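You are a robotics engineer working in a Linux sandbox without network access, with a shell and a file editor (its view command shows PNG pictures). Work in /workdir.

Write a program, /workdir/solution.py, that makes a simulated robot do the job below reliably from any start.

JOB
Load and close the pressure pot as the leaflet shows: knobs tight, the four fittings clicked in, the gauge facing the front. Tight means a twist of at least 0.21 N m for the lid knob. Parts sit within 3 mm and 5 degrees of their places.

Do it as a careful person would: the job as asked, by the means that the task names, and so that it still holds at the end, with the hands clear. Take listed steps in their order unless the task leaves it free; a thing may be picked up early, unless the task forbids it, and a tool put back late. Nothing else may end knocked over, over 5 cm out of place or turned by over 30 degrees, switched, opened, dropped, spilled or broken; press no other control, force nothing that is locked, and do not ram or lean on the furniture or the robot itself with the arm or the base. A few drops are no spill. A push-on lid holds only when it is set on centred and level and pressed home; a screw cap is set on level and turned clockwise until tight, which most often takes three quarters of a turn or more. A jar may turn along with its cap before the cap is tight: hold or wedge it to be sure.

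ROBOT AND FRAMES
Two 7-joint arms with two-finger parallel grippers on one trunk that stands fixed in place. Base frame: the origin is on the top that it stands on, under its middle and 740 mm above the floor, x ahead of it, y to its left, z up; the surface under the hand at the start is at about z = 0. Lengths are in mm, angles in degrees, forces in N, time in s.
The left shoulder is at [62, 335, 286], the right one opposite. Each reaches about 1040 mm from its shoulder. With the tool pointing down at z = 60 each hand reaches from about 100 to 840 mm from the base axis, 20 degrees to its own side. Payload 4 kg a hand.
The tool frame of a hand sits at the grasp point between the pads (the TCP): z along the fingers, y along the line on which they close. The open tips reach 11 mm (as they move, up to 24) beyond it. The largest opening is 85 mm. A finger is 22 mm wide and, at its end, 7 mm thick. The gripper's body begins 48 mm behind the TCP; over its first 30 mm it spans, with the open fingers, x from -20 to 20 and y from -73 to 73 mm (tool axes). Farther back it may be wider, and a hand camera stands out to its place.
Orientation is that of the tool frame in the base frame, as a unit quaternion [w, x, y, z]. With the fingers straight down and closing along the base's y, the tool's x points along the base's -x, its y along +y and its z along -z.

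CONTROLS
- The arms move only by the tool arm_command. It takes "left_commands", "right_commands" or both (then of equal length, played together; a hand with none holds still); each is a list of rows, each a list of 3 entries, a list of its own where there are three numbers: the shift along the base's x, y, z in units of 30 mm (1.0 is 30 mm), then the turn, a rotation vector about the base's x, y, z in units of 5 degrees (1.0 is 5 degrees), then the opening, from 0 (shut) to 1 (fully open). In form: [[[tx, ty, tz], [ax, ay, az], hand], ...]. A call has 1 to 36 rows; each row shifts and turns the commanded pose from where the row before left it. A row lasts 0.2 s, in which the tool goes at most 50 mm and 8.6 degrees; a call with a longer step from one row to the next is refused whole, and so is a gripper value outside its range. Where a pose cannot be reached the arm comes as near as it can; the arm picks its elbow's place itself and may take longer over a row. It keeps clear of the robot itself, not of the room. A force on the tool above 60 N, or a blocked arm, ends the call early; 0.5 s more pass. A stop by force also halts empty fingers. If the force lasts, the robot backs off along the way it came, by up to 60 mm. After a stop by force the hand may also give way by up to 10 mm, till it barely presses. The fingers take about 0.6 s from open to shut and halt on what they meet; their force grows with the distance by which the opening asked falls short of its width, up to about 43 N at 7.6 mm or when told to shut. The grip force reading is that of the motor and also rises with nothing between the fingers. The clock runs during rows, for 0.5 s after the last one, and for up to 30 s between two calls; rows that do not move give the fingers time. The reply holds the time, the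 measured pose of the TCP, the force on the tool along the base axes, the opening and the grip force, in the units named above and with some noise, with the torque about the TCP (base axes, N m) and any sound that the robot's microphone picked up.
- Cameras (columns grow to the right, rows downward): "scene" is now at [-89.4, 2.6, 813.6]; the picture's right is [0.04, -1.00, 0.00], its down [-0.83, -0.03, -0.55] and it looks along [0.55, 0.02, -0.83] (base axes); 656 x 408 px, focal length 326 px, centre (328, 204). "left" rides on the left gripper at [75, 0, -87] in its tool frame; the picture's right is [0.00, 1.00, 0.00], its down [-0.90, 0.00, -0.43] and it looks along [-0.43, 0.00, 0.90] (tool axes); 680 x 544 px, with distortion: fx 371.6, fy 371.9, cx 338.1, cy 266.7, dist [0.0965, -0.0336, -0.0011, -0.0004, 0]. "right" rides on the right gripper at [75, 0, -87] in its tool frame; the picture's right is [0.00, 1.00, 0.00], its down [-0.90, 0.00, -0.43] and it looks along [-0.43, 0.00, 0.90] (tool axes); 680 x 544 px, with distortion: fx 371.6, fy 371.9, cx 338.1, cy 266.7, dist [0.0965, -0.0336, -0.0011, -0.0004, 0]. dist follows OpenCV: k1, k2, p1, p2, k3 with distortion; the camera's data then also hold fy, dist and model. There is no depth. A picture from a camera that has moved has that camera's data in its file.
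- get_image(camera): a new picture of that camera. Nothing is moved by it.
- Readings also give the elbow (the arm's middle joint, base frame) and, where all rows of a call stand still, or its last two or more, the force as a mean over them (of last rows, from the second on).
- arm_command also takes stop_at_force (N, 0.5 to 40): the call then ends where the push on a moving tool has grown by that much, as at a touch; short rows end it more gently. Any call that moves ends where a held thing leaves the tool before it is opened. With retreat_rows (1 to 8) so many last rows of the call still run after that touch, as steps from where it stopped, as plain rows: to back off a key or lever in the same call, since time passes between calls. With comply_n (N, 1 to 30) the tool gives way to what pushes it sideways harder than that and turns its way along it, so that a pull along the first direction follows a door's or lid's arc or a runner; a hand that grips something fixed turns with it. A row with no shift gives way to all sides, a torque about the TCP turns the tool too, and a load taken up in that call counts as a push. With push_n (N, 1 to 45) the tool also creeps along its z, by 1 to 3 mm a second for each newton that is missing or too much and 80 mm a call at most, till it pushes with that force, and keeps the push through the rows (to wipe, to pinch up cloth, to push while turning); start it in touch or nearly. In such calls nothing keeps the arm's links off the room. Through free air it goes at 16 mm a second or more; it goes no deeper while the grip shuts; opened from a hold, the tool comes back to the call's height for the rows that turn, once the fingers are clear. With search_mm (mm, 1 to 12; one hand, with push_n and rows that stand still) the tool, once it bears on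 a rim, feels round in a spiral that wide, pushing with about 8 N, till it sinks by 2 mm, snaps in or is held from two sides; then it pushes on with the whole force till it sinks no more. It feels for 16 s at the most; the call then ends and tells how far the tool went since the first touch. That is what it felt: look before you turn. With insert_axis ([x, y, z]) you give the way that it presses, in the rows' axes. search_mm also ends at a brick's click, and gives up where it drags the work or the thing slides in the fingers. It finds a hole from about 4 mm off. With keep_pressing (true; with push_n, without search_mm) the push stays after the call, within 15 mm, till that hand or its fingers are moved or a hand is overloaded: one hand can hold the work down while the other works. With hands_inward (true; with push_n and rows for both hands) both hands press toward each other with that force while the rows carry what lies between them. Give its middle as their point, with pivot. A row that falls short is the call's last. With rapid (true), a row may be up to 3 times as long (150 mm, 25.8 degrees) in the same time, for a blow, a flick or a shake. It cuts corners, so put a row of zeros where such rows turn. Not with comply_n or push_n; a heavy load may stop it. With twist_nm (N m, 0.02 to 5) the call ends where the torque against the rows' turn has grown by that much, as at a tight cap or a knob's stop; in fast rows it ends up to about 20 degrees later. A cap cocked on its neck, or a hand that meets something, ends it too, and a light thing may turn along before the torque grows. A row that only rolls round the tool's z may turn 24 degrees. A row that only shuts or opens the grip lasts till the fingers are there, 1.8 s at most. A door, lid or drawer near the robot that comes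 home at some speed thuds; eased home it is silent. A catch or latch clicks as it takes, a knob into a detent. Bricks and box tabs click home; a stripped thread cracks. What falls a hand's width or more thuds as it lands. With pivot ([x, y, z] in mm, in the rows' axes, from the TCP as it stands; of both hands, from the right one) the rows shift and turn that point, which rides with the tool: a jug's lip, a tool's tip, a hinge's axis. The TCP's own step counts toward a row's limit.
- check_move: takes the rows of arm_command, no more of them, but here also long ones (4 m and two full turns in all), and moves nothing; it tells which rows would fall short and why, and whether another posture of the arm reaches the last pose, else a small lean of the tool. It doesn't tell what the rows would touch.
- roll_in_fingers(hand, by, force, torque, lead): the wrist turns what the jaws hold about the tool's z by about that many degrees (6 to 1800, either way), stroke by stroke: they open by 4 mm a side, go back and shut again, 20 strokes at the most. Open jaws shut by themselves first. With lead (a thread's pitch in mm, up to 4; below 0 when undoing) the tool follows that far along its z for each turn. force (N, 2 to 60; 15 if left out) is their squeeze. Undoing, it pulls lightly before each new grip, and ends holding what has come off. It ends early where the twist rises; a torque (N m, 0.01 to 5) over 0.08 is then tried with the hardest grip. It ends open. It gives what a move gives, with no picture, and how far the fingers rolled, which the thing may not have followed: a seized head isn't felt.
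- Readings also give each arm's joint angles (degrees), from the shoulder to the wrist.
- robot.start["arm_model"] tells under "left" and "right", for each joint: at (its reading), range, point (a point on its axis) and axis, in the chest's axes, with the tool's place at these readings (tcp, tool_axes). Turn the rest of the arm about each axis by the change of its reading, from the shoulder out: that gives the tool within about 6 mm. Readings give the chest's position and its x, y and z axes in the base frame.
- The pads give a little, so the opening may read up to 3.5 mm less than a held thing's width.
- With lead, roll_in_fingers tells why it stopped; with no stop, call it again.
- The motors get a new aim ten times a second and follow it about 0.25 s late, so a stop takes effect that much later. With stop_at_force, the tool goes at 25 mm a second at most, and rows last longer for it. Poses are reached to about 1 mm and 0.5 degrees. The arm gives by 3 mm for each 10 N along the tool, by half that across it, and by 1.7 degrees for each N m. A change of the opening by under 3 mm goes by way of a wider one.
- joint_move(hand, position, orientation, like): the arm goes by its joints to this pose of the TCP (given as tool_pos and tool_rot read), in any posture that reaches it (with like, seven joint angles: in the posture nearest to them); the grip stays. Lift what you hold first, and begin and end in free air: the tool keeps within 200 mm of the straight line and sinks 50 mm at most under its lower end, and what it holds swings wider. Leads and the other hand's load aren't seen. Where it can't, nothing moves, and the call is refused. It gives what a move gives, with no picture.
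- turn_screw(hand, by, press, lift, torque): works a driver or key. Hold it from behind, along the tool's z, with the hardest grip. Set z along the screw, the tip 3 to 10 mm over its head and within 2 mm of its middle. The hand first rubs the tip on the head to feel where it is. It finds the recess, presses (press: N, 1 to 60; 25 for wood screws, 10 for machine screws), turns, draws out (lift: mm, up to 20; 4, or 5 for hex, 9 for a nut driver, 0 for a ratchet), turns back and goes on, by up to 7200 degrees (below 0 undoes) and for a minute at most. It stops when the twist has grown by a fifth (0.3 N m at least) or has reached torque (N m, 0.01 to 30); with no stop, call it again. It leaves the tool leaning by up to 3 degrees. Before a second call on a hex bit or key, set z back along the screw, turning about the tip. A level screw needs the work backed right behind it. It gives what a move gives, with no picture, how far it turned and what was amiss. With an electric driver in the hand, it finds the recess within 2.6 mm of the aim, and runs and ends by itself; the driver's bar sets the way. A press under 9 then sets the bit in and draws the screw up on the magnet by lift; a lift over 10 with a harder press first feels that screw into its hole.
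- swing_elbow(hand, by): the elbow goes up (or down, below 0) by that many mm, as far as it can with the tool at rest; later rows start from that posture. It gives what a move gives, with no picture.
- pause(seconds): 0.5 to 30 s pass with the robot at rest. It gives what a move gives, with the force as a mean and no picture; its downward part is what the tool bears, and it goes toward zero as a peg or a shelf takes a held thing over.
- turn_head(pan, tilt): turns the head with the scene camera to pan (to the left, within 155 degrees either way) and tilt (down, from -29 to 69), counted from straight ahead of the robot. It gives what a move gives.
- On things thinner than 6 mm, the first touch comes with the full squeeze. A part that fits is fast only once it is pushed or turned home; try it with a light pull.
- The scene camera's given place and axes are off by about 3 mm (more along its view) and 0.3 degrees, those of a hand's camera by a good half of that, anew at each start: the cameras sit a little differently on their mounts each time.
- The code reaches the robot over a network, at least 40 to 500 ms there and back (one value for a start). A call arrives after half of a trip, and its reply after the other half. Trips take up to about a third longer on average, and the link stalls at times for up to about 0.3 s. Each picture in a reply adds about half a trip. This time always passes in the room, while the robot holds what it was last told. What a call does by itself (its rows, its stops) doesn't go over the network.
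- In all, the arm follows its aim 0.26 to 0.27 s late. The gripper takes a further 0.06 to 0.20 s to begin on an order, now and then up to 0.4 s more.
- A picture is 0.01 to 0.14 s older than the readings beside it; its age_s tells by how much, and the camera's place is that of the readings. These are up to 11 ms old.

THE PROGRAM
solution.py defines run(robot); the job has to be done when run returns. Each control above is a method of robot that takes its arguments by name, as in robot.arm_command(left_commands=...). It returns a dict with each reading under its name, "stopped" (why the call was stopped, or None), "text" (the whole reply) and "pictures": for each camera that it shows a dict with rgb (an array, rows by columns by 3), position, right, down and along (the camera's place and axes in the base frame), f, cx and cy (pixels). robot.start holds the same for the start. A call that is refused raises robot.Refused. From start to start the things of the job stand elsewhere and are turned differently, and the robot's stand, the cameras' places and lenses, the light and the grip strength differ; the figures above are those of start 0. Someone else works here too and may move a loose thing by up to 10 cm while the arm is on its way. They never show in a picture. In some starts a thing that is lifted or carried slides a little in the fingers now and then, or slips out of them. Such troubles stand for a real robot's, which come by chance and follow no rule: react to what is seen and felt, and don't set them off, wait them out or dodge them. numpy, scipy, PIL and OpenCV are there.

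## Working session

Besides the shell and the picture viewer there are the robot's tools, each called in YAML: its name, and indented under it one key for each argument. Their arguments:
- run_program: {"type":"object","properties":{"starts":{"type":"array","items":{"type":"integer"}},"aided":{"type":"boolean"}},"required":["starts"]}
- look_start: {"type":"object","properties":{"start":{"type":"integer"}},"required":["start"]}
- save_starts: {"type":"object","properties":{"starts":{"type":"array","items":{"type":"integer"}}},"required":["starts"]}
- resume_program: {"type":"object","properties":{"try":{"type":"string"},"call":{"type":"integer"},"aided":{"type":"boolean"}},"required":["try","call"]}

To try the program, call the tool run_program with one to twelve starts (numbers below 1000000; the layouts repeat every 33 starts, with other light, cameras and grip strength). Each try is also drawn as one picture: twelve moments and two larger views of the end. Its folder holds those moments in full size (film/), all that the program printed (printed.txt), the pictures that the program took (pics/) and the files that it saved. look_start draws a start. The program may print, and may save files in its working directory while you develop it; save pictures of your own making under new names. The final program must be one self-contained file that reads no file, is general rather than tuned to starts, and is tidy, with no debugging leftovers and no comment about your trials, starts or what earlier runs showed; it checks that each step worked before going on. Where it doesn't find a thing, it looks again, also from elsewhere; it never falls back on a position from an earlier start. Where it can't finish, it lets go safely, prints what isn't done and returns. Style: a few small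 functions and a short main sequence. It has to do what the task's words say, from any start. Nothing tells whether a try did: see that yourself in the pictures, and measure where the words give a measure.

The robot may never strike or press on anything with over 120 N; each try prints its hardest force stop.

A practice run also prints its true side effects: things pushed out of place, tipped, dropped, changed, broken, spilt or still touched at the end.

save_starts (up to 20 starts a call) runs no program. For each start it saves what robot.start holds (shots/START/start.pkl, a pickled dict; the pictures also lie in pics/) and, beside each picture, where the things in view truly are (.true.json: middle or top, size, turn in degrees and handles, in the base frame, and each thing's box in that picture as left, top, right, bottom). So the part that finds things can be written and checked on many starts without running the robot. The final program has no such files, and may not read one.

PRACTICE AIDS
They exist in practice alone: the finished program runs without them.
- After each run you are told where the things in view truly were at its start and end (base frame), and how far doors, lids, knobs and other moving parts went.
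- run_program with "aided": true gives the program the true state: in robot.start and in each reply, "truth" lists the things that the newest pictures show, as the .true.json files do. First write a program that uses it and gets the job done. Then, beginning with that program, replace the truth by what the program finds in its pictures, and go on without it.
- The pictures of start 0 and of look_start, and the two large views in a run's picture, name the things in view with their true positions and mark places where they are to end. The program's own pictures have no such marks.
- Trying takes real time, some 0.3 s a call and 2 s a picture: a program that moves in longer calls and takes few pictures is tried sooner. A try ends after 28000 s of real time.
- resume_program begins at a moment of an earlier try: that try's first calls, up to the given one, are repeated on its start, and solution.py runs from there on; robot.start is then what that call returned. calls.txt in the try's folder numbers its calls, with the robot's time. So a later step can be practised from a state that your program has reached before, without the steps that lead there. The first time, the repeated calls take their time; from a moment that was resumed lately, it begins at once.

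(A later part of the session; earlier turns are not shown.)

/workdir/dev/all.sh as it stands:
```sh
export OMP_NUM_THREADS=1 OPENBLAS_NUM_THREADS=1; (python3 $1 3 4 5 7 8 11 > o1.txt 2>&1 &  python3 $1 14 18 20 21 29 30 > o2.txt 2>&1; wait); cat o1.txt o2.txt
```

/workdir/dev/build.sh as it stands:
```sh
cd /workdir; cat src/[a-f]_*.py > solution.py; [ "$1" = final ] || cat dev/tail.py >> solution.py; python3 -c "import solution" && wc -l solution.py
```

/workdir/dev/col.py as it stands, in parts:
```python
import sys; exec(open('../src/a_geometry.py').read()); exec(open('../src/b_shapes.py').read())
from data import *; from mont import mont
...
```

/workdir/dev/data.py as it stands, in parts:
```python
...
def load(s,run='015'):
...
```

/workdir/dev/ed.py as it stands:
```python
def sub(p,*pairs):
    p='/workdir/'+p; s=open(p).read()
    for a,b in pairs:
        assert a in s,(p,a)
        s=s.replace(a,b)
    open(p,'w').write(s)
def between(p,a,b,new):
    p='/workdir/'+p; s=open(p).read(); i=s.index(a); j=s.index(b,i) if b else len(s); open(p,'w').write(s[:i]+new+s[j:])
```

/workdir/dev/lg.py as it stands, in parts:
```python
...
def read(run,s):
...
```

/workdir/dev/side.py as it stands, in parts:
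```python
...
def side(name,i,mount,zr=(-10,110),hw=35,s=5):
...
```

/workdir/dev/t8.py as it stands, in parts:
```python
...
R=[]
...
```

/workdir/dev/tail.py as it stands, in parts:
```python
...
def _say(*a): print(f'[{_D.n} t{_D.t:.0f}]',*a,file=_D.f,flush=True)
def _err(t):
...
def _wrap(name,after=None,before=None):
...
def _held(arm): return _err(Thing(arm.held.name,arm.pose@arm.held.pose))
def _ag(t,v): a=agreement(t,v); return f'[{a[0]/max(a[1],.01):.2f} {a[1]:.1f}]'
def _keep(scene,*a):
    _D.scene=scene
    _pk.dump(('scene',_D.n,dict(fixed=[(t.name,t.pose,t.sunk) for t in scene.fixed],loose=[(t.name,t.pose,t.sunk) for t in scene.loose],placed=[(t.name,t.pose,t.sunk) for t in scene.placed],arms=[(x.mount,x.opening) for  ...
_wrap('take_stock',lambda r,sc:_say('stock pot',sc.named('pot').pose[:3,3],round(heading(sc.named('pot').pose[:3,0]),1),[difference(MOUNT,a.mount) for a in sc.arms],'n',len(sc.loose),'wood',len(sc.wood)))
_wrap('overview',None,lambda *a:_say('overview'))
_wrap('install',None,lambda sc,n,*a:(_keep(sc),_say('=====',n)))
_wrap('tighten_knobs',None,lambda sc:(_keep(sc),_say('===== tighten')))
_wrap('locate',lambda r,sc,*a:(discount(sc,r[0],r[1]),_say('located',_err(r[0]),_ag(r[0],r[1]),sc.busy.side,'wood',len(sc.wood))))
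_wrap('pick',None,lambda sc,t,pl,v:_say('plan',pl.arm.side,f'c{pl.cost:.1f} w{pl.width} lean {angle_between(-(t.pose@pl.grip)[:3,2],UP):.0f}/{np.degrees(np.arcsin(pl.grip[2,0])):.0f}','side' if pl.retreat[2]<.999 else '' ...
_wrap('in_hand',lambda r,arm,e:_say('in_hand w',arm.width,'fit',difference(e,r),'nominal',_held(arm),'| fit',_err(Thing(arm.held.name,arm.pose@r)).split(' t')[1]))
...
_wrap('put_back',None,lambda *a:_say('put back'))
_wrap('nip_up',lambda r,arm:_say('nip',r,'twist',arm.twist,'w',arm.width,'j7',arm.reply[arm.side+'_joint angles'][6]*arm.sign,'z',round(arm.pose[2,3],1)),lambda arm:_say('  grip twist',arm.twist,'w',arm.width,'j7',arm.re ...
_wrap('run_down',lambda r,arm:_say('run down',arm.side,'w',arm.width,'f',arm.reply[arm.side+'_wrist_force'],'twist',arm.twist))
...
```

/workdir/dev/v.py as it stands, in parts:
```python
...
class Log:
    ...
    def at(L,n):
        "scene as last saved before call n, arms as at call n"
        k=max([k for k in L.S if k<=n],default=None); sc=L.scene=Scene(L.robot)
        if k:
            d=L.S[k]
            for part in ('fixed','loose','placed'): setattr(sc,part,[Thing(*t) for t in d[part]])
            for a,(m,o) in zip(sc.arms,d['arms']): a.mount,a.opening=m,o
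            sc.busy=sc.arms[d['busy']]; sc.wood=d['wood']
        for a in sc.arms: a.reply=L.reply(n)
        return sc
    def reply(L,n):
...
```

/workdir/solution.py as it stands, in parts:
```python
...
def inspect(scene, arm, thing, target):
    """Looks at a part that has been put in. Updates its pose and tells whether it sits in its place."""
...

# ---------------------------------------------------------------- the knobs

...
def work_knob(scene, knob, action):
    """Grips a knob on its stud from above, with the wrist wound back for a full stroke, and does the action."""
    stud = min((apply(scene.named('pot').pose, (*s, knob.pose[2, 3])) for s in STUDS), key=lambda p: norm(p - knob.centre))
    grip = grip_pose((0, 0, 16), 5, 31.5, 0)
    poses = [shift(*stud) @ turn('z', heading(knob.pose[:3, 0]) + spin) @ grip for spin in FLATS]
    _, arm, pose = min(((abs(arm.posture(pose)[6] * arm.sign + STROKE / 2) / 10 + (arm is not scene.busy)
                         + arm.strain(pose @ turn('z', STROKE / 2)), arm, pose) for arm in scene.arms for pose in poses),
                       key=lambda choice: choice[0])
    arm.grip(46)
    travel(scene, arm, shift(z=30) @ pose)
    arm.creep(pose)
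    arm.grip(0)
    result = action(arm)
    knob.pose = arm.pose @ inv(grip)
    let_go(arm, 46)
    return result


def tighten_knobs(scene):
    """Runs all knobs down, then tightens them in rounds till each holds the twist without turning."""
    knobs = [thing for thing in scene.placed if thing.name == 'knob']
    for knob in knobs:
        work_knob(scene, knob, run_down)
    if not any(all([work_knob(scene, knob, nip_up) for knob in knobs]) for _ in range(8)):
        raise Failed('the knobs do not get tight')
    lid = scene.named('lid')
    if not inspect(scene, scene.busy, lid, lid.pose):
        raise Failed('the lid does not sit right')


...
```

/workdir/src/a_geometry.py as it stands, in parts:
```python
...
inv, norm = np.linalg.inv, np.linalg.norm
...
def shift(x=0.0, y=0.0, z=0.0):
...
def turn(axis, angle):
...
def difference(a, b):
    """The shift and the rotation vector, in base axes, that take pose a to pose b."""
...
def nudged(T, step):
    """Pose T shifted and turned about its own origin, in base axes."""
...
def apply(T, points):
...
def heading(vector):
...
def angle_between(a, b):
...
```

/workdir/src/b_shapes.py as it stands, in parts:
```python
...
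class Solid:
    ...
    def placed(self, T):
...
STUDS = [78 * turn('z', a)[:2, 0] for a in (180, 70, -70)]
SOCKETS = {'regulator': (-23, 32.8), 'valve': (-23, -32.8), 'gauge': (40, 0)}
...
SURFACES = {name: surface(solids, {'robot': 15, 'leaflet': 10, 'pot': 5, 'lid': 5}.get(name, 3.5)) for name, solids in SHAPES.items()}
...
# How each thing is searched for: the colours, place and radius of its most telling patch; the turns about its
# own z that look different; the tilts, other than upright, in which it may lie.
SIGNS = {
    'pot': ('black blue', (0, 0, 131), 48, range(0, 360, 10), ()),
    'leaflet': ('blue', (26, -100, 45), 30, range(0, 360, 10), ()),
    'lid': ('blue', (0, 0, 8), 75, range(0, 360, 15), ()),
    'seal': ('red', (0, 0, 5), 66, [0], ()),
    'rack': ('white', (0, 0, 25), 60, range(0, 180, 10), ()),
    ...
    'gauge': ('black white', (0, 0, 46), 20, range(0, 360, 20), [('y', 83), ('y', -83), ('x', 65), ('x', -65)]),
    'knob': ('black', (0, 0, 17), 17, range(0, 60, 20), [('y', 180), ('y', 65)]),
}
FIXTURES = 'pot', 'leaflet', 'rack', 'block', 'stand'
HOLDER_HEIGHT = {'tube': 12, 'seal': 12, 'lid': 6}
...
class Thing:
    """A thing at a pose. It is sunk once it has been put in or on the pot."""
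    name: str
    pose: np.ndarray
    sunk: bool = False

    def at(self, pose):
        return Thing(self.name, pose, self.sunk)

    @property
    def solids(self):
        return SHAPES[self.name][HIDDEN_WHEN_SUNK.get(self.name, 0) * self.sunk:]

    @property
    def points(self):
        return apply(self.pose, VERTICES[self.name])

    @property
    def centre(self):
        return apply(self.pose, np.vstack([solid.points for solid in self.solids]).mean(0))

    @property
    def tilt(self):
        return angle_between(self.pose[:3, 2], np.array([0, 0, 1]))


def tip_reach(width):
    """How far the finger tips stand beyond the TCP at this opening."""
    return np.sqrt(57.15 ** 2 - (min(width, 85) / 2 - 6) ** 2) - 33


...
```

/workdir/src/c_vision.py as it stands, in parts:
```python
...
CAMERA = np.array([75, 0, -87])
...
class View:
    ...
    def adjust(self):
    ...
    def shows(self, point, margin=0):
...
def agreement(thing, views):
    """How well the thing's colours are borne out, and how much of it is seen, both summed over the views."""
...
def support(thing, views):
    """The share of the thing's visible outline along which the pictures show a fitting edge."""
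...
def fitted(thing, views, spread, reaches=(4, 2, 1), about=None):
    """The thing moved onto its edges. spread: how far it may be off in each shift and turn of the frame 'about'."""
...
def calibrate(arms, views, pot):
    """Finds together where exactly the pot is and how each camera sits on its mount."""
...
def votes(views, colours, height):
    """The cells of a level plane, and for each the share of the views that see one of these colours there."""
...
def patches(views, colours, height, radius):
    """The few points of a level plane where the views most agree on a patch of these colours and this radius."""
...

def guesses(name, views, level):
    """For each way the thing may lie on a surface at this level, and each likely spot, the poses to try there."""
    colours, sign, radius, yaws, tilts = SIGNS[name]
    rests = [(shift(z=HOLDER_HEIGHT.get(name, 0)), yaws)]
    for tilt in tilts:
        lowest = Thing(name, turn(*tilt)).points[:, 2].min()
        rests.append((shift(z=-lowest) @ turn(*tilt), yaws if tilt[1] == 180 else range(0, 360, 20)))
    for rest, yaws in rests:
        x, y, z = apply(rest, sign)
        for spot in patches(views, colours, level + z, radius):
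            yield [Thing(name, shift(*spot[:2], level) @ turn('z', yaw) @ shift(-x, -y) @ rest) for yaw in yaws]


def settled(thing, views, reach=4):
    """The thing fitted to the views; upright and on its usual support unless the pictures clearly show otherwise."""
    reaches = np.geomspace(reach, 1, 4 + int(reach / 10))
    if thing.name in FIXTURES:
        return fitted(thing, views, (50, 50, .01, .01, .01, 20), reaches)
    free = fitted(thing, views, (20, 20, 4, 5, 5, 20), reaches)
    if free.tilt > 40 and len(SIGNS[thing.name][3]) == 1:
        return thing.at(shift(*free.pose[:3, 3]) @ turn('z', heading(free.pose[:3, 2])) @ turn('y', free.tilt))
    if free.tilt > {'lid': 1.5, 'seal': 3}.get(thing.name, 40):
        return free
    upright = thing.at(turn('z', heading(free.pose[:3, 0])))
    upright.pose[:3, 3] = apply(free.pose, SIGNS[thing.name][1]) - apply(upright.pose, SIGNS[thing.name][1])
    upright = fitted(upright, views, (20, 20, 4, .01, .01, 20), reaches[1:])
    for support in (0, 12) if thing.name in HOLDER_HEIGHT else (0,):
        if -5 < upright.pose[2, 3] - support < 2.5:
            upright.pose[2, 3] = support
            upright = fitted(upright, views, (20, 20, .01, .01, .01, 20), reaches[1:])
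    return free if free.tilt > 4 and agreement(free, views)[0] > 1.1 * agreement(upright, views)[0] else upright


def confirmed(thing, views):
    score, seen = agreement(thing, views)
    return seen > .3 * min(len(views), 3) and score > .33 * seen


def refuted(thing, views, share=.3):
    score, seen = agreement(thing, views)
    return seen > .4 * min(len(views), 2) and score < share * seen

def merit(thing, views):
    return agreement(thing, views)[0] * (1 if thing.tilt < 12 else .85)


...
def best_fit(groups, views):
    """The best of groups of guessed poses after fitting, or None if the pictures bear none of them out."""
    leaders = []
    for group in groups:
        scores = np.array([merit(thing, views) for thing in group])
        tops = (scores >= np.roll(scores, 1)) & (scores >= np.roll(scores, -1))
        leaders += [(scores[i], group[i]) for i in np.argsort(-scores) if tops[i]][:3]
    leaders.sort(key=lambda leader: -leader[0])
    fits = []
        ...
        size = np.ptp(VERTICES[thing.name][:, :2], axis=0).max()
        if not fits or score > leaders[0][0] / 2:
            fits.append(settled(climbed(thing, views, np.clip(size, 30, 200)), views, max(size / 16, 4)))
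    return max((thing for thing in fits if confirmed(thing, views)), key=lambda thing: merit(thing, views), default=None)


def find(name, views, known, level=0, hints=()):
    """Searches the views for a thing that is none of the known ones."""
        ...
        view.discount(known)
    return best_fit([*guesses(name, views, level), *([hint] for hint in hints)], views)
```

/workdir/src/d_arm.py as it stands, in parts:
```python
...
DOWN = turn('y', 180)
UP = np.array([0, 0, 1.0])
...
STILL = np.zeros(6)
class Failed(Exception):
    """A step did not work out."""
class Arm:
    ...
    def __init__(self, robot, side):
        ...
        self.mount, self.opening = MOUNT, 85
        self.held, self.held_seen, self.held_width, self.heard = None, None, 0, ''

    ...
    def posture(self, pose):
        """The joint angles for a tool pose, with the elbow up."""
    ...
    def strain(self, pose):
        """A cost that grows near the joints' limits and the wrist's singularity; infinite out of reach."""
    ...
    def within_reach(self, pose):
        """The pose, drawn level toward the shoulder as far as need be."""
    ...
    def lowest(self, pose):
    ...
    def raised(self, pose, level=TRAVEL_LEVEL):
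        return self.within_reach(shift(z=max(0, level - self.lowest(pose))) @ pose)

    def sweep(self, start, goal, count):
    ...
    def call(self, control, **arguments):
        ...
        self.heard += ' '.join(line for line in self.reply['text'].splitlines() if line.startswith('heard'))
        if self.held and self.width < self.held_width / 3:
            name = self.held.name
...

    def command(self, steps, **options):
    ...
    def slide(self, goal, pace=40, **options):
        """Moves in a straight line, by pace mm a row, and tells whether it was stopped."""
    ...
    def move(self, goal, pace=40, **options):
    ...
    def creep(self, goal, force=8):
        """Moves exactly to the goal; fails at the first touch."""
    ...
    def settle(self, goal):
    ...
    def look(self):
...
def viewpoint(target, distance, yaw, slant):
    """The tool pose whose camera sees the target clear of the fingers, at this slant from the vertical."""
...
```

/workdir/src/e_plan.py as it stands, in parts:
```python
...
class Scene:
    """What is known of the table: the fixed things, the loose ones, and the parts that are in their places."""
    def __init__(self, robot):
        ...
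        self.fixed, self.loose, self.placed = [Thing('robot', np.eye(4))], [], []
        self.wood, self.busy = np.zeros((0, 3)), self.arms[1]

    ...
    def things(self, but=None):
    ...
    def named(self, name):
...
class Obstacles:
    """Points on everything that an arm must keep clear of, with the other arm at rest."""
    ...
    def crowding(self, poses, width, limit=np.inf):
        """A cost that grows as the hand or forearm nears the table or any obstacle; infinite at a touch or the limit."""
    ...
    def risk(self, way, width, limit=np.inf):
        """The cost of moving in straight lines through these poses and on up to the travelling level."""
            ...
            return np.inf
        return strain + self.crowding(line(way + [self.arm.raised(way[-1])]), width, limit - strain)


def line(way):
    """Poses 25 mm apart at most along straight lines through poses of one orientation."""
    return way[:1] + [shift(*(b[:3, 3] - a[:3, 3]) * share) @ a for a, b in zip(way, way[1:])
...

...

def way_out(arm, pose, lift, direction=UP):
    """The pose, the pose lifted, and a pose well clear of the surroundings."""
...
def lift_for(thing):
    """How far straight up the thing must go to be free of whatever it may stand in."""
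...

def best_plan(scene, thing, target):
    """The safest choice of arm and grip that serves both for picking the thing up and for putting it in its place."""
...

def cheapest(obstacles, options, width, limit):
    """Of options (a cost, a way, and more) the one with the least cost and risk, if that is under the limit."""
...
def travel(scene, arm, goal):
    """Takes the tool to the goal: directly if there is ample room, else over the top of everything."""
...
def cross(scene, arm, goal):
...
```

```bash
cd /workdir/dev; cp -r ../src ../src_v17; python3 - <<'E'
from ed import *
# ---- shapes
sub('src/b_shapes.py',
("# own z that look different; the tilts, other than upright, in which it may lie.","# own z that look different; the ways, other than upright, in which it may lie (axis, tilt and turn about its z)."),
("[('y', 180), ('y', 65)]),","[('y', 58, 30), ('y', 90, 30), ('y', 180)]),"),
("""def tip_reach(width):""","""def rests(name):
    \"\"\"The thing as it may stand or lie on the level z = 0.\"\"\"
    yield Thing(name, np.eye(4))
    for axis, tilt, *spin in SIGNS[name][4]:
        pose = turn(axis, tilt) @ turn('z', sum(spin))
        yield Thing(name, shift(z=-Thing(name, pose).bottom) @ pose)


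def tip_reach(width):"""),
("""    @property
    def tilt(self):""","""    @property
    def bottom(self):
        return self.points[:, 2].min()

    @property
    def tilt(self):"""))
# ---- vision
between('src/c_vision.py','def guesses(','def merit(','''def guesses(name, views, level):
    """For each way the thing may lie on a surface at this level, and each likely spot, the poses to try there."""
    colours, sign, radius, yaws, _ = SIGNS[name]
    for rest in rests(name):
        pose = shift(z=level + HOLDER_HEIGHT.get(name, 0) * (rest.tilt < 1)) @ rest.pose
        x, y, z = apply(pose, sign)
        for spot in patches(views, colours, z, radius):
            yield [rest.at(shift(*spot[:2]) @ turn('z', yaw) @ shift(-x, -y) @ pose)
                   for yaw in (range(0, 360, 20) if 1 < rest.tilt < 179 else yaws)]


def settled(thing, views, reach=4):
    """The thing fitted to the views; resting as it would on the table unless the pictures clearly show otherwise."""
    name, reaches = thing.name, np.geomspace(reach, 1, 4 + int(reach / 10))
    if name in FIXTURES:
        return fitted(thing, views, (50, 50, .01, .01, .01, 20), reaches)
    free = fitted(thing, views, (20, 20, 4, 5, 5, 20), reaches)
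    rest = min(rests(name), key=lambda rest: abs(rest.tilt - free.tilt))
    askew, lying = abs(rest.tilt - free.tilt), 1 < rest.tilt < 179
    if askew > {'lid': 1.5, 'seal': 3}.get(name, 40) or (name == 'gauge' and lying):
        return free
    rest.pose = turn('z', heading(free.pose[:3, 2 * lying])) @ rest.pose
    rest.pose[:3, 3] += apply(free.pose, SIGNS[name][1]) - apply(rest.pose, SIGNS[name][1])
    rest = fitted(rest, views, (20, 20, 4, .01, .01, 20), reaches[1:])
    for level in (0, 12) if name in HOLDER_HEIGHT else (0,):
        if -5 < rest.bottom - level < 2.5:
            rest = fitted(rest.at(shift(z=level - rest.bottom) @ rest.pose), views, (20, 20, .01, .01, .01, 20), reaches[1:])
    return free if askew > 4 and evidence(free, views) > 1.15 * evidence(rest, views) else rest


def evidence(thing, views):
    return merit(thing, views) * support(thing, views)


def confirmed(thing, views):
    """Whether colours and edges bear the thing out, in more than one view."""
    score, seen = agreement(thing, views)
    return seen > 1.1 and score > .3 * seen and support(thing, views) > .4


def refuted(thing, views, share=.3):
    score, seen = agreement(thing, views)
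    return seen > .4 * min(len(views), 2) and score < share * seen


''')
sub('src/c_vision.py',
("if not fits or score > leaders[0][0] / 2:","if score > leaders[0][0] / 3:"),
("key=lambda thing: merit(thing, views), default=None)","key=lambda thing: evidence(thing, views), default=None)"),
("def find(name, views, known, level=0, hints=()):","def find(name, views, known, levels=(0,), hints=()):"),
("return best_fit([*guesses(name, views, level), *([hint] for hint in hints)], views)",
 "return best_fit([group for level in levels for group in guesses(name, views, level)] + [[hint] for hint in hints], views)"))
# ---- arm
sub('src/d_arm.py',
("        self.held, self.held_seen, self.held_width, self.heard = None, None, 0, ''","        self.held, self.held_width, self.heard = None, 0, ''"),
("""        return self.within_reach(shift(z=max(0, level - self.lowest(pose))) @ pose)
""","""        \"\"\"The pose lifted above the level; leaning less and farther from the shoulder if the joints call for that.\"\"\"
        outward, axis = (pose[:3, 3] - self.shoulder) * [1, 1, 0], np.cross(UP, pose[:3, 2])
        easing = np.r_[outward * 120 / norm(outward), axis * angle_between(pose[:3, 2], -UP) / (norm(axis) + 1e-9)]
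        for share in np.linspace(0, 1, 6):
            high = nudged(pose, easing * share)
            high = self.within_reach(shift(z=max(0, level - self.lowest(high))) @ high)
            if self.strain(high) < np.inf:
                break
        return high
"""),
("if self.held and self.width < self.held_width / 3:","if self.held and (self.width < self.held_width / 3 or 'left the tool' in str(self.reply['stopped'])):"))
# ---- planning
sub('src/e_plan.py',
("self.wood, self.busy = np.zeros((0, 3)), self.arms[1]","self.wood, self.busy, self.spare = np.zeros((0, 3)), self.arms[1], None"),
("self.crowding(line(way + [self.arm.raised(way[-1])]), width, limit - strain)","self.crowding(self.path(way), width, limit - strain)"))
between('src/e_plan.py','\ndef line(way):','def way_out(','''    def path(self, way):
        yield way[0]
        for start, end in zip(way, way[1:] + [self.arm.raised(way[-1])]):
            step = difference(start, end)
            yield from (nudged(start, step * share) for share in np.linspace(0, 1, int(norm(step[:3]) / 25) + 2)[1:])


def grip_pose(point, width, lean=0, below=np.inf, beside=np.inf):
    """The tool's pose in a part's frame. The finger tips reach no farther than so much below and beside the point."""
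    along, across = np.abs(turn('z', lean)[:2, 0]) + 1e-9
    depth = max(min((below - 11 * across) / along, (beside - 11 * along) / across), 0)
    return shift(*point) @ turn('y', lean) @ DOWN @ shift(z=depth - tip_reach(width))


def holds(height, width, spins, leans, cost=0, radius=0, **reach):
    """Ways to hold a part at this height: for each lean about the closing line a cost, the width, and the tool's poses."""
    return [(cost + (lean / 25) ** 2, width, [turn('z', spin) @ grip_pose((0, side, height), width, lean, **reach) for spin in spins])
            for lean in sorted({*leans, *np.negative(leans)}) for side in {-radius, radius}]


ALL_ROUND, FLATS, LOBE_TIPS = range(0, 360, 15), range(0, 360, 60), range(30, 360, 60)
STEEP, FLAT = (0, 15, 30, 45, 60), (45, 60, 75, 90)
HOLDS = {
    'bottle': holds(108, 32, ALL_ROUND, STEEP, below=11),
    'strainer': holds(91, 33, ALL_ROUND, STEEP, below=6.5) + holds(89, 33, ALL_ROUND, FLAT[1:], 1, beside=13),
    'seal': holds(5, 10.5, ALL_ROUND, [0], radius=58, below=3.5) + holds(5, 10.5, ALL_ROUND, [10], 10, radius=58, below=5.5),
    'lid': holds(33, 24, np.arange(22.5, 360, 45), STEEP, below=10),
    'knob': holds(16, 31.5, FLATS, STEEP, below=9) + holds(16, 36, LOBE_TIPS, STEEP[1:] + FLAT, 3, below=12, beside=11)
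            + holds(13, 31.5, FLATS, [120], -15, beside=0),
    'tube': holds(149, 16, ALL_ROUND, STEEP, below=11) + holds(145, 16, ALL_ROUND, FLAT, 1, beside=7),
    'regulator': holds(42, 25.6, ALL_ROUND, STEEP, below=14) + holds(41, 25.6, ALL_ROUND, FLAT, 1, beside=9.5),
    'valve': holds(32, 20, ALL_ROUND, STEEP, below=13) + holds(29, 20, ALL_ROUND, FLAT, 1, beside=7.5),
    'gauge': holds(50, 22, (90, 270), STEEP + FLAT, below=14, beside=14) + holds(46, 43, (0, 180), STEEP, 1, below=10)
             + holds(46, 43, (0, 180), FLAT, 2, beside=8),
}
# For each part: the height of its foot in its place, how far it sinks from being free to there, how far above its
# place it may be let go, and how far off it may then look.
SEATS = {'bottle': (8, 124, 18, 2.8), 'strainer': (38.3, 83, 15, 4.5), 'seal': (128, 4, 12, 2.5), 'lid': (135, 26, 11, 2.5),
         'knob': (147.7, 13, 8, 5), 'tube': (45, 128, 0, 4.5), **dict.fromkeys(SOCKETS, (145, 12, 0, 4.5))}
KEYED, CLICKING = ('lid', 'gauge'), ('tube', *SOCKETS)


@dataclass
class Plan:
    cost: float
    arm: Arm = None
    width: float = None
    grip: np.ndarray = None
    retreat: np.ndarray = None
    target: np.ndarray = None


''')
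between('src/e_plan.py','def best_plan(','def cheapest(','''def best_plan(scene, thing, target, tried=(), start=None):
    """The safest arm and grip that serve both for picking the thing up and for putting it at the target, or None.
    Grasps like those tried before cost more. With start, the thing is taken to be there."""
    around, thing = [Obstacles(scene, arm, thing) for arm in scene.arms], thing if start is None else thing.at(start)
    choices = [(cost + (obstacles.arm is not scene.busy) / 2, obstacles, width, grips)
               for obstacles in around for cost, width, all_grips in HOLDS[thing.name]
               for grips in ([[grip] for grip in all_grips] if thing.name in KEYED else [all_grips])]
    best, lift = Plan(40), lift_for(thing)
    for cost, obstacles, width, grips in sorted(choices, key=lambda choice: choice[0]):
        arm, picks = obstacles.arm, []
        for grip in grips:
            if (grasp := thing.pose @ grip)[2, 2] < -.4 and cost < best.cost:
                repeats = sum(np.sum(grasp[:3, :3] * earlier[:3, :3]) > 2.8 for earlier in tried)
                picks += [(2 * repeats + extra, way_out(arm, grasp, lift, retreat), grip, retreat)
                          for extra, retreat in [(0, UP), (3, -grasp[:3, 2])][:1 + (lift < 40)]]
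        pick_cost, pick = cheapest(obstacles, picks, width + 11, best.cost - cost)
        if pick:
            puts = [(0, way_out(arm, shift(z=3) @ target @ grip, SEATS[thing.name][1] + 6), target @ grip) for grip in grips]
            put_cost, put = cheapest(obstacles, puts, width + 8, best.cost - cost - pick_cost)
            if put:
                best = Plan(cost + pick_cost + put_cost, arm, width, *pick[2:], put[2] @ inv(pick[2]))
    return best if best.arm else None


def any_plan(scene, thing, target, tried):
    """A good plan to the target or else, if that is safer, to a pose from which the thing can be gripped better."""
    direct = best_plan(scene, thing, target, tried)
    if direct and direct.cost < 20:
        return direct
    stops = [target @ turn('z', yaw) for yaw in (180, 90, 270) if thing.name == 'gauge']
    stops += [shift(*scene.spare) @ turn('z', yaw) @ rest.pose for rest in rests(thing.name)
              if (rest.tilt > 1 or thing.name not in CLICKING) and rest.tilt < 179 for yaw in range(0, 360, 60)]
    for stop in stops:
        if (plan := best_plan(scene, thing, stop, tried)) and plan.cost < (direct.cost - 3 if direct else np.inf):
            if (onward := best_plan(scene, thing, target, start=stop)) and onward.cost < 20:
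                return plan
    return direct


''')
E
cat > ../src/f_job.py <<'E'
# ---------------------------------------------------------------- finding things

STOCK = 'leaflet lid seal rack block bottle stand strainer tube regulator valve gauge knob knob knob'.split()
OVERVIEW = ((400, 400), 40), ((620, 100), 20), ((480, 250), 90), ((250, 80), 170), ((280, 330), 250)
LEVELS = 0, 13, 143


def overview(scene, swing=0):
    """Views of the whole table from high up, by both hands."""
    views = []
    for arm in scene.arms:
        for (x, y), yaw in OVERVIEW:
            pose = viewpoint((x, y * arm.sign, 0), 520, yaw * arm.sign + swing, 20)
            if arm.strain(pose) < np.inf:
                with contextlib.suppress(Failed):
                    travel(scene, arm, pose)
                    views.append(arm.look())
    return views


def look_at(scene, arm, target, distance, count, views=()):
    """Adds views of the target from free and different sides, till there are so many."""
    views, obstacles, options = list(views), Obstacles(scene, arm), []
    higher = obstacles.points[:3, obstacles.points[2] > target[2] + 25].T - target
    for yaw, slant, farther in itertools.product(range(0, 360, 30), (22, 35, 48), (0, 90, 180)):
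        pose = viewpoint(target, distance + farther, yaw, slant)
        if arm.lowest(pose) > scene.headroom - 20 and (cost := obstacles.risk([pose], 85, 3)) < 3:
            ray = (apply(pose, CAMERA) - target) / (distance + farther)
            hidden = np.any((norm(np.cross(higher, ray), axis=1) < 24) & (higher @ ray < distance))
            options.append((cost + 3 * hidden + abs(slant - 38) / 50 + farther / 60, ray, pose))

    def total(option):
        cost, ray, pose = option
        likeness = sum(max(0, 1 - angle_between(ray, view.pose[:3, 3] - target) / 65) for view in views)
        return cost + 4 * likeness + np.abs(arm.posture(pose) - arm.posture(arm.pose)).max() / 200

    while options and len(views) < count:
        with contextlib.suppress(Failed):
            travel(scene, arm, options.pop(np.argmin([total(option) for option in options]))[2])
            views.append(arm.look())
    if not views:
        raise Failed(f'the {arm.side} hand gets no view of {target.round()}')
    return views


def look_round(scene, pot):
    return [view for arm in reversed(scene.arms) for view in look_at(scene, arm, apply(pot.pose, (0, 0, 110)), 315, 3)]


def take_stock(scene):
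    """Finds the pot, calibrates both hands on it, and finds everything else."""
    views = overview(scene)
    pot = find('pot', views, scene.things()) or find('pot', views := views + overview(scene, 30), scene.things())
    if pot is None:
        raise Failed('the pot is not to be seen')
    views += look_round(scene, pot)
    calibrate(scene.arms, [view for view in views if view.shows(pot.centre)], pot)
    for view in views:
        view.adjust()
    scene.fixed.append(pot)
    update(scene, views)
    scene.spare = spare_spot(scene)


def spare_spot(scene):
    """The most open place within easy reach. Being among the things and the robot, it is on the table."""
    taken = np.vstack([apply(thing.pose, SURFACES[thing.name]) for thing in scene.things()] + [scene.wood])
    among = cv2.convexHull(np.float32(taken[taken[:, 2] < 30, :2]))
    spots = itertools.product(range(220, 620, 20), range(-360, 361, 20))
    return max(spots, key=lambda spot: min(norm(taken[:, :2] - spot, axis=1).min(), cv2.pointPolygonTest(among, spot, True) + 50))


def update(scene, views, levels=(0,)):
    """Forgets loose things that the views refute, and searches them for whatever is missing."""
    for thing in list(scene.loose):
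        if not thing.sunk and any(view.shows(thing.centre) for view in views):
            discount(scene, thing, views)
            if refuted(thing, views, .15) and refuted(settled(thing, views), views):
                scene.loose.remove(thing)
    for k, name in enumerate(STOCK):
        if [thing.name for thing in scene.things()].count(name) <= STOCK[:k].count(name):
            if thing := find(name, views, scene.things(), (0,) if name in FIXTURES else levels):
                scene.loose.append(thing)
    for view in views:
        view.discount(scene.things())
    cells, share = votes(views, 'wood', 12)
    scene.wood = cells[share > .6]


def discount(scene, thing, views):
    for view in views:
        view.discount([] if thing.sunk else scene.things(but=thing))


def refit(scene, thing, views):
    discount(scene, thing, views)
    tilt = 2 if thing.name in ('seal', 'lid', 'knob') else .1
    return fitted(thing, views, (3, 3, 3, tilt, tilt, 8), (4, 3, 2, 1)) if thing.sunk else settled(thing, views)


def examine(scene, arm, guess):
    """Looks closely where a loose thing is thought to be. Returns what is found there, if anything, and the views."""
    views, thing = [], None
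    for count in (2 if guess.tilt < 20 else 3), 4:
        views = look_at(scene, arm, guess.centre, 280 if guess.sunk else 300, count, views)
        if guess.sunk and confirmed(thing := refit(scene, guess, views), views):
            break
        if not guess.sunk or count == 4:
            levels = LEVELS if guess.bottom > 20 else (0,)
            if thing := find(guess.name, views, scene.things(but=guess), levels, [Thing(guess.name, guess.pose)]):
                break
    scene.loose.remove(guess)
    scene.loose += [thing] * bool(thing)
    update(scene, views)
    return thing, views


def locate(scene, name, target, swing):
    """Finds a loose part, searching the whole table if need be. Returns it with close views of it."""
    if not any(thing.name == name for thing in scene.loose):
        update(scene, overview(scene, swing) + look_round(scene, scene.named('pot')), LEVELS)
    for _ in range(3):
        if guess := max((thing for thing in scene.loose if thing.name == name), key=lambda thing: thing.sunk, default=None):
            plan = Plan(0, scene.busy) if guess.sunk else best_plan(scene, guess, target)
            arm = plan.arm if plan else min(scene.arms, key=lambda arm: norm(arm.shoulder - guess.centre))
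            thing, views = examine(scene, arm, guess)
            if thing in scene.loose and norm(thing.centre - guess.centre) < 60:
                return thing, views
    raise Failed(f'the {name} is not to be seen')


def in_place(thing, target):
    """Whether all visible points of the thing are near enough to where they belong."""
    offset = inv(target) @ thing.pose
    if thing.name not in KEYED:
        offset = offset @ turn('z', -heading(offset[:2, 0]))
    points = np.vstack([solid.points for solid in thing.solids])
    return norm(apply(offset, points) - points, axis=1).max() < SEATS[thing.name][3]


# ---------------------------------------------------------------- picking and placing

# Where a part is tried after it has missed its hole: along the pads, in which it may have slid, and across them.
PROBES = (0, 0), (2.6, 0), (-2.6, 0), (0, 2), (0, -2), (5.2, 0), (-5.2, 0), (7.8, 0), (-7.8, 0)


def pick(scene, thing, plan, views):
    """Checks from just above that the thing is still there, grips it and lifts it clear."""
    arm = plan.arm
    arm.grip(plan.width + 11)
    travel(scene, arm, way_out(arm, thing.pose @ plan.grip, 15, plan.retreat)[2])
    discount(scene, thing, last := [arm.look()])
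    now = fitted(thing, last, (5, 5, .01, .01, .01, 5), (5, 3, 2, 1))
    if refuted(now, last, .2) or norm(now.centre - thing.centre) > 3.5:
        raise Failed(f'the {thing.name} has moved')
    if norm(difference(thing.pose, better := refit(scene, thing, views + last).pose)) < 8:
        thing.pose = better
    grasp, lifted, clear = way_out(arm, thing.pose @ plan.grip, 15, plan.retreat)
    try:
        arm.move(clear)
        arm.move(lifted, 5, stop_at_force=8)
        arm.creep(grasp)
        arm.grip(0)
        if not -3.5 < arm.width - plan.width < 5:
            raise Failed(f'the fingers did not close on the {thing.name}')
    except Failed:
        let_go(arm, plan.width + 11, plan.retreat)
        raise
    arm.held, arm.held_width = Thing(thing.name, inv(plan.grip)), arm.width
    for pose in way_out(arm, grasp, lift_for(thing), plan.retreat)[1:]:
        arm.move(pose, 12)


def let_go(arm, opening, direction=UP):
    arm.grip(opening)
    for pose in way_out(arm, arm.pose, 15, direction)[1:]:
        arm.slide(pose, 15)


def seat(arm, place):
    """Lowers the held part till the tool is at its place, feeling for the way in. The part stays in the hand."""
    name = arm.held.name
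    _, sink, slack, _ = SEATS[name]
    sideways = turn('z', heading(place[:3, 1]) - 90)[:3, :2]

    def height():
        return arm.pose[2, 3] - place[2, 3]

    def home(slack):
        return 'snap' in arm.heard if name in CLICKING else height() < slack

    for probe in PROBES:
        aim, arm.heard = shift(*sideways @ probe) @ place, ''
        over = arm.within_reach(shift(z=sink + 22) @ aim)
        arm.move(over, 10, stop_at_force=10)
        arm.settle(over)
        arm.slide(shift(z=-4) @ aim, 4, stop_at_force=5)
        before = 42
        while name in ('lid', 'knob', *CLICKING) and not home(2) and height() < before - 2:
            before = height()
            arm.command([STILL] * 4, push_n=18, search_mm=4, insert_axis=[0, 0, -1])
        if home(slack):
            return
        arm.move(shift(z=sink + 22 - height()) @ arm.pose, 8)
    raise Failed(f'the {name} does not go into its place')


def set_down(scene, arm, thing, pose):
    """Sets the held thing down at this pose on the table or, if the arm does not get there, right below the hand."""
    with contextlib.suppress(Failed):
        travel(scene, arm, way_out(arm, pose @ inv(arm.held.pose), 15)[2])
    if arm.held:
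        with contextlib.suppress(Failed):
            arm.slide(shift(z=-2 - arm.lowest(arm.pose)) @ arm.pose, 4, stop_at_force=4)
    thing.pose, thing.sunk = pose, False
    let_go(arm, arm.held_width + 12)


def set_aside(scene, arm, thing, was):
    """Sets the held thing down on the spare spot, lying as it was."""
    pose = shift(*-was.pose[:2, 3], -was.bottom) @ was.pose
    poses = [shift(*scene.spare) @ turn('z', yaw) @ pose for yaw in ALL_ROUND]
    obstacles = Obstacles(scene, arm, thing)
    set_down(scene, arm, thing, min(poses, key=lambda pose: obstacles.risk(
        way_out(arm, shift(z=5) @ pose @ inv(arm.held.pose), 15), arm.width + 12)))


def transfer(scene, thing, plan, views):
    """Carries out a plan: picks the thing up and leaves it at the plan's target."""
    arm, was = plan.arm, thing.at(thing.pose)
    try:
        pick(scene, thing, plan, views)
        if plan.target[0, 3] != scene.spare[0] and norm(plan.target[:2, 3] - scene.spare) < 80:
            return set_down(scene, arm, thing, plan.target)
        place = plan.target @ inv(plan.grip)
    finally:
        pass
E
echo
```

```text
(no output)
```

```bash
cd /workdir/dev; python3 - <<'E'
from ed import *
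between('src/f_job.py','def seat(arm, place):','def set_down(','''def seat(arm, place):
    """Lowers the held part till the tool is at its place, feeling for the way in. The part stays in the hand."""
    name = arm.held.name
    rim, (_, sink, slack, _) = SEATS[name][1], SEATS[name]
    sideways = turn('z', heading(place[:3, 1]) - 90)[:3, :2]

    def height():
        return arm.pose[2, 3] - place[2, 3]

    def home(slack):
        return 'snap' in arm.heard if name in CLICKING else rim - height() > sink - slack

    for probe in PROBES:
        aim, arm.heard = shift(*sideways @ probe) @ place, ''
        if not arm.slide(shift(z=rim + 6) @ aim, 5, stop_at_force=5):
            arm.settle(shift(z=rim + 6) @ aim)
            arm.slide(shift(z=-4) @ aim, 4, stop_at_force=5)
        rim, before = max(rim, height()), 42
        while name in ('lid', 'knob', *CLICKING) and not home(2) and height() < before - 2:
            before = height()
            arm.command([STILL] * 4, push_n=18, search_mm=4, insert_axis=[0, 0, -1])
        if home(slack):
            return
        arm.move(shift(z=rim + 6 - height()) @ arm.pose, 8)
    raise Failed(f'the {name} does not go into its place')


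''')
between('src/f_job.py','def set_aside(',None,'''def transfer(scene, thing, views, plan, target):
    """Picks the thing up and leaves it where the plan says, or after a mishap on the spare spot.
    Tells whether it has gone into its place."""
    arm, was = plan.arm, thing.at(thing.pose)
    try:
        pick(scene, thing, plan, views)
        if norm(plan.target[:3, 3] - target[:3, 3]) > 1:
            set_down(scene, arm, thing, plan.target)
            return False
        travel(scene, arm, arm.within_reach(shift(z=SEATS[thing.name][1] + 50) @ plan.target @ plan.grip))
        thing.pose, thing.sunk = plan.target, True
        seat(arm, plan.target @ plan.grip)
        let_go(arm, arm.width + 9)
        return 'pop' not in arm.heard
    finally:
        if arm.held:
            obstacles = Obstacles(scene, arm, thing)
            set_down(scene, arm, thing, min(spare_poses(scene, was), key=lambda pose: obstacles.risk(
                way_out(arm, shift(z=5) @ pose @ plan.grip, 15), arm.width + 12)))


def place_of(scene, name, spot=(0, 0)):
    pot = scene.named('pot')
    x, y, _ = apply((scene.named('lid') if name in CLICKING else pot).pose, (*spot, 0))
    return shift(x, y, SEATS[name][0]) @ turn('z', heading(pot.pose[:3, 0]))


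def install(scene, name, spot=(0, 0)):
    """Fetches a part and puts it in its place, till a close look shows it there."""
    target, tried, seated = place_of(scene, name, spot), [], False
    for attempt in range(12):
        try:
            thing, views = locate(scene, name, target, swing=(-1) ** attempt * 7 * attempt)
            if in_place(thing, target) and (seated or name not in CLICKING):
                scene.loose.remove(thing)
                return scene.placed.append(Thing(name, thing.pose, True))
            if not (plan := any_plan(scene, thing, target, tried)):
                raise Failed(f'there is no safe grip on the {name}')
            tried, seated = tried + [thing.pose @ plan.grip], False
            seated = transfer(scene, thing, views, plan, target)
        except Failed as trouble:
            print(f'{trouble}; trying again')
    raise Failed(f'the {name} could not be put in')


''')
old=open('/workdir/src_v17/f_job.py').read()
rest=old[old.index('# ---------------------------------------------------------------- the knobs'):]
rest=rest.replace("grip_pose((0, 0, 16), 5, 31.5, 0)","grip_pose((0, 0, 16), 31.5, below=5)")
rest=rest.replace("""    if not inspect(scene, scene.busy, lid, lid.pose):
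""","""    lid.pose = refit(scene, lid, look_at(scene, scene.busy, lid.centre, 280, 3)).pose
    if not in_place(lid, place_of(scene, 'lid')):
""")
open('/workdir/src/f_job.py','a').write(rest)
sub('src/e_plan.py',
("""    stops += [shift(*scene.spare) @ turn('z', yaw) @ rest.pose for rest in rests(thing.name)
              if (rest.tilt > 1 or thing.name not in CLICKING) and rest.tilt < 179 for yaw in range(0, 360, 60)]
""","""    stops += [pose for rest in rests(thing.name) if rest.tilt < 179 and (rest.tilt > 1 or thing.name not in CLICKING)
              for pose in spare_poses(scene, rest)[::2]]
"""),
("def any_plan(",'''def spare_poses(scene, thing):
    """Poses on the spare spot in which the thing lies as it does now."""
    centred = shift(*-thing.centre[:2], -thing.bottom) @ thing.pose
    return [shift(*scene.spare) @ turn('z', yaw) @ centred for yaw in range(0, 360, 30)]


def any_plan('''))
between('dev/tail.py',"_wrap('pick'","_wrap('nip_up'",'''_wrap('pick',None,lambda sc,t,pl,v:_say('plan',pl.arm.side,f'c{pl.cost:.1f} w{pl.width} lean {angle_between(-(t.pose@pl.grip)[:3,2],UP):.0f}/{angle_between(-(pl.target@pl.grip)[:3,2],UP):.0f}','side' if pl.retreat[2]<.999 else '',pl.target[:3,3].round()))
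_wrap('seat',lambda r,arm,p:_say('seated',difference(p,arm.pose)[:3]),lambda arm,p:_say('held w',arm.width,_held(arm)))
def _mis(t,g):
    o=inv(g)@t.pose
    if t.name not in KEYED: o=o@turn('z',-heading(o[:2,0]))
    P=np.vstack([s.points for s in t.solids]); return round(norm(apply(o,P)-P,axis=1).max(),1)
_wrap('in_place',lambda r,t,g:_mis(t,g)<25 and _say('in_place' if r else 'NOT in place',t.name,_mis(t,g),t.sunk))
_wrap('examine',lambda r,sc,arm,g:(r[0] is None or len(r[1])>3) and _say('EXAMINE',_err(g),len(r[1]),'views ->',r[0] and _err(r[0])))
_wrap('set_down',None,lambda *a:_say('SET DOWN'))
_wrap('any_plan',lambda r,*a:r is None and _say('NO PLAN'))
_wrap('transfer')
''')
sub('dev/tail.py',("def _ag(t,v): a=agreement(t,v); return f'[{a[0]/max(a[1],.01):.2f} {a[1]:.1f}]'","def _ag(t,v): a=agreement(t,v); return f'[{a[0]/max(a[1],.01):.2f} {a[1]:.1f} {support(t,v):.2f}]'"),
("wood=scene.wood))","wood=scene.wood,spare=scene.spare))"),
("'wood',len(sc.wood)))\n_wrap('overview'","'spare',sc.spare,'BAD' *(len(sc.loose)<15)))\n_wrap('overview'"),
(",sc.busy.side,'wood',len(sc.wood))))",")))"))
sub('dev/v.py',("sc.wood=d['wood']","sc.wood=d['wood']; sc.spare=d.get('spare')"))
E
bash build.sh; cat > p1.py <<'E'
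from v import *
import tr
def scene_of(s):
    robot=types.SimpleNamespace(start=tr.start(s)); sc=Scene(robot)
    K,M=pickle.load(open(f'known{s}.pkl','rb'))
    for n,p in K[1:]: (sc.fixed if n=='pot' else sc.loose).append(Thing(n,p))
    sc.spare=spare_spot(sc); return sc
def desc(pl,t,tg):
    if pl is None: return '!!'+t.name
    g=t.pose@pl.grip; e=pl.target@pl.grip
    return f'{t.name[:4]} {pl.arm.side[0]} c{pl.cost:.1f} l{angle_between(-g[:3,2],UP):.0f}/{angle_between(-e[:3,2],UP):.0f}'+(' side' if pl.retreat[2]<.999 else '')+(' RELAY' if not in_place(t.at(pl.target),tg) else '')
JOB=[(n,(0,0)) for n in ('bottle','strainer','seal','lid')]+[('knob',s) for s in STUDS]+[('tube',(0,0))]+list(SOCKETS.items())
if __name__=='__main__':
  for s in map(int,sys.argv[1:]):
    sc=scene_of(s); pot=sc.named('pot').pose; out=[]; t0=time.time()
    for n,xy in JOB:
        t=[x for x in sc.loose if x.name==n][0]
        if t.tilt>12 and n not in KEYED: t.pose=shift(*t.pose[:3,3])@turn('z',heading(t.pose[:3,2]))@turn('y',t.tilt)
        tg=pot@shift(*xy,SEATS[n][0]); pl=any_plan(sc,t,tg,[])
        if pl is None or pl.cost>4: out.append(desc(pl,t,tg))
        sc.loose.remove(t); sc.placed.append(Thing(n,tg,True))
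    print(s,sc.spare,' | '.join(out),f'{time.time()-t0:.0f}s',flush=True)
E
time bash all.sh p1.py
```

```text
1334 solution.py
3 (460, 220) gaug r c7.7 l36/45 9s
4 (580, 220) knob r c7.5 l30/30 side 7s
5 (440, -240) knob r c5.4 l30/30 | regu l c7.6 l30/30 side 8s
7 (300, 300) knob r c8.0 l45/45 side | valv l c6.3 l30/30 | gaug l c7.4 l15/15 8s
8 (420, -280) regu l c6.4 l40/45 | !!gauge 12s
11 (260, -240) gaug l c4.1 l15/15 6s
14 (360, -300) valv r c6.8 l45/45 6s
18 (300, -240) knob r c4.0 l30/30 | valv l c7.3 l45/45 | gaug l c4.2 l50/15 7s
20 (600, 40) knob r c8.0 l45/45 side 6s
21 (280, -300) knob l c5.9 l30/30 6s
29 (400, 180)  4s
30 (280, 260) knob r c4.7 l30/30 | gaug r c16.6 l1/7 RELAY 8s
real	0m57.131s
user	1m40.753s
sys	0m1.168s
```

```bash
cd /workdir/dev; cat > p2.py <<'E'
# planner stress test: one part dropped at a random place
from p1 import *
from scipy.spatial import cKDTree
for s in map(int,sys.argv[1:]):
    rng=np.random.default_rng(s); sc=scene_of(s); pot=sc.named('pot').pose; out=[]
    for n,xy in JOB:
        t=[x for x in sc.loose if x.name==n][0]; tg=pot@shift(*xy,SEATS[n][0]); R=list(rests(n))
        if len(R)>1 and n!='bottle':
            tree=cKDTree(np.vstack([apply(x.pose,SURFACES[x.name]) for x in sc.things(t)]))
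            for k in range(2):
                while True:
                    r=R[rng.integers(1,len(R))]; t.pose=shift(*(pot[:2,3]+rng.normal(0,110,2)))@turn('z',rng.uniform(0,360))@r.pose
                    P=apply(t.pose,SURFACES[n])
                    if tree.query(P)[0].min()>3 and np.abs(apply(inv(pot),P)[:,:2]).max(1).min()>76: break
                t0=time.time(); pl=any_plan(sc,t,tg,[]); d=tree.query(P)[0].min()
                out.append(desc(pl,t,tg)+f' t{t.tilt:.0f} d{d:.0f} p{norm(t.centre[:2]-pot[:2,3]):.0f} {time.time()-t0:.0f}s')
        sc.loose.remove(t); sc.placed.append(Thing(n,tg,True))
    print(s,' | '.join(out),flush=True)
E
(bash all.sh p2.py > p2.txt 2>&1 &) ; sleep 1
```

```text
(no output)
```

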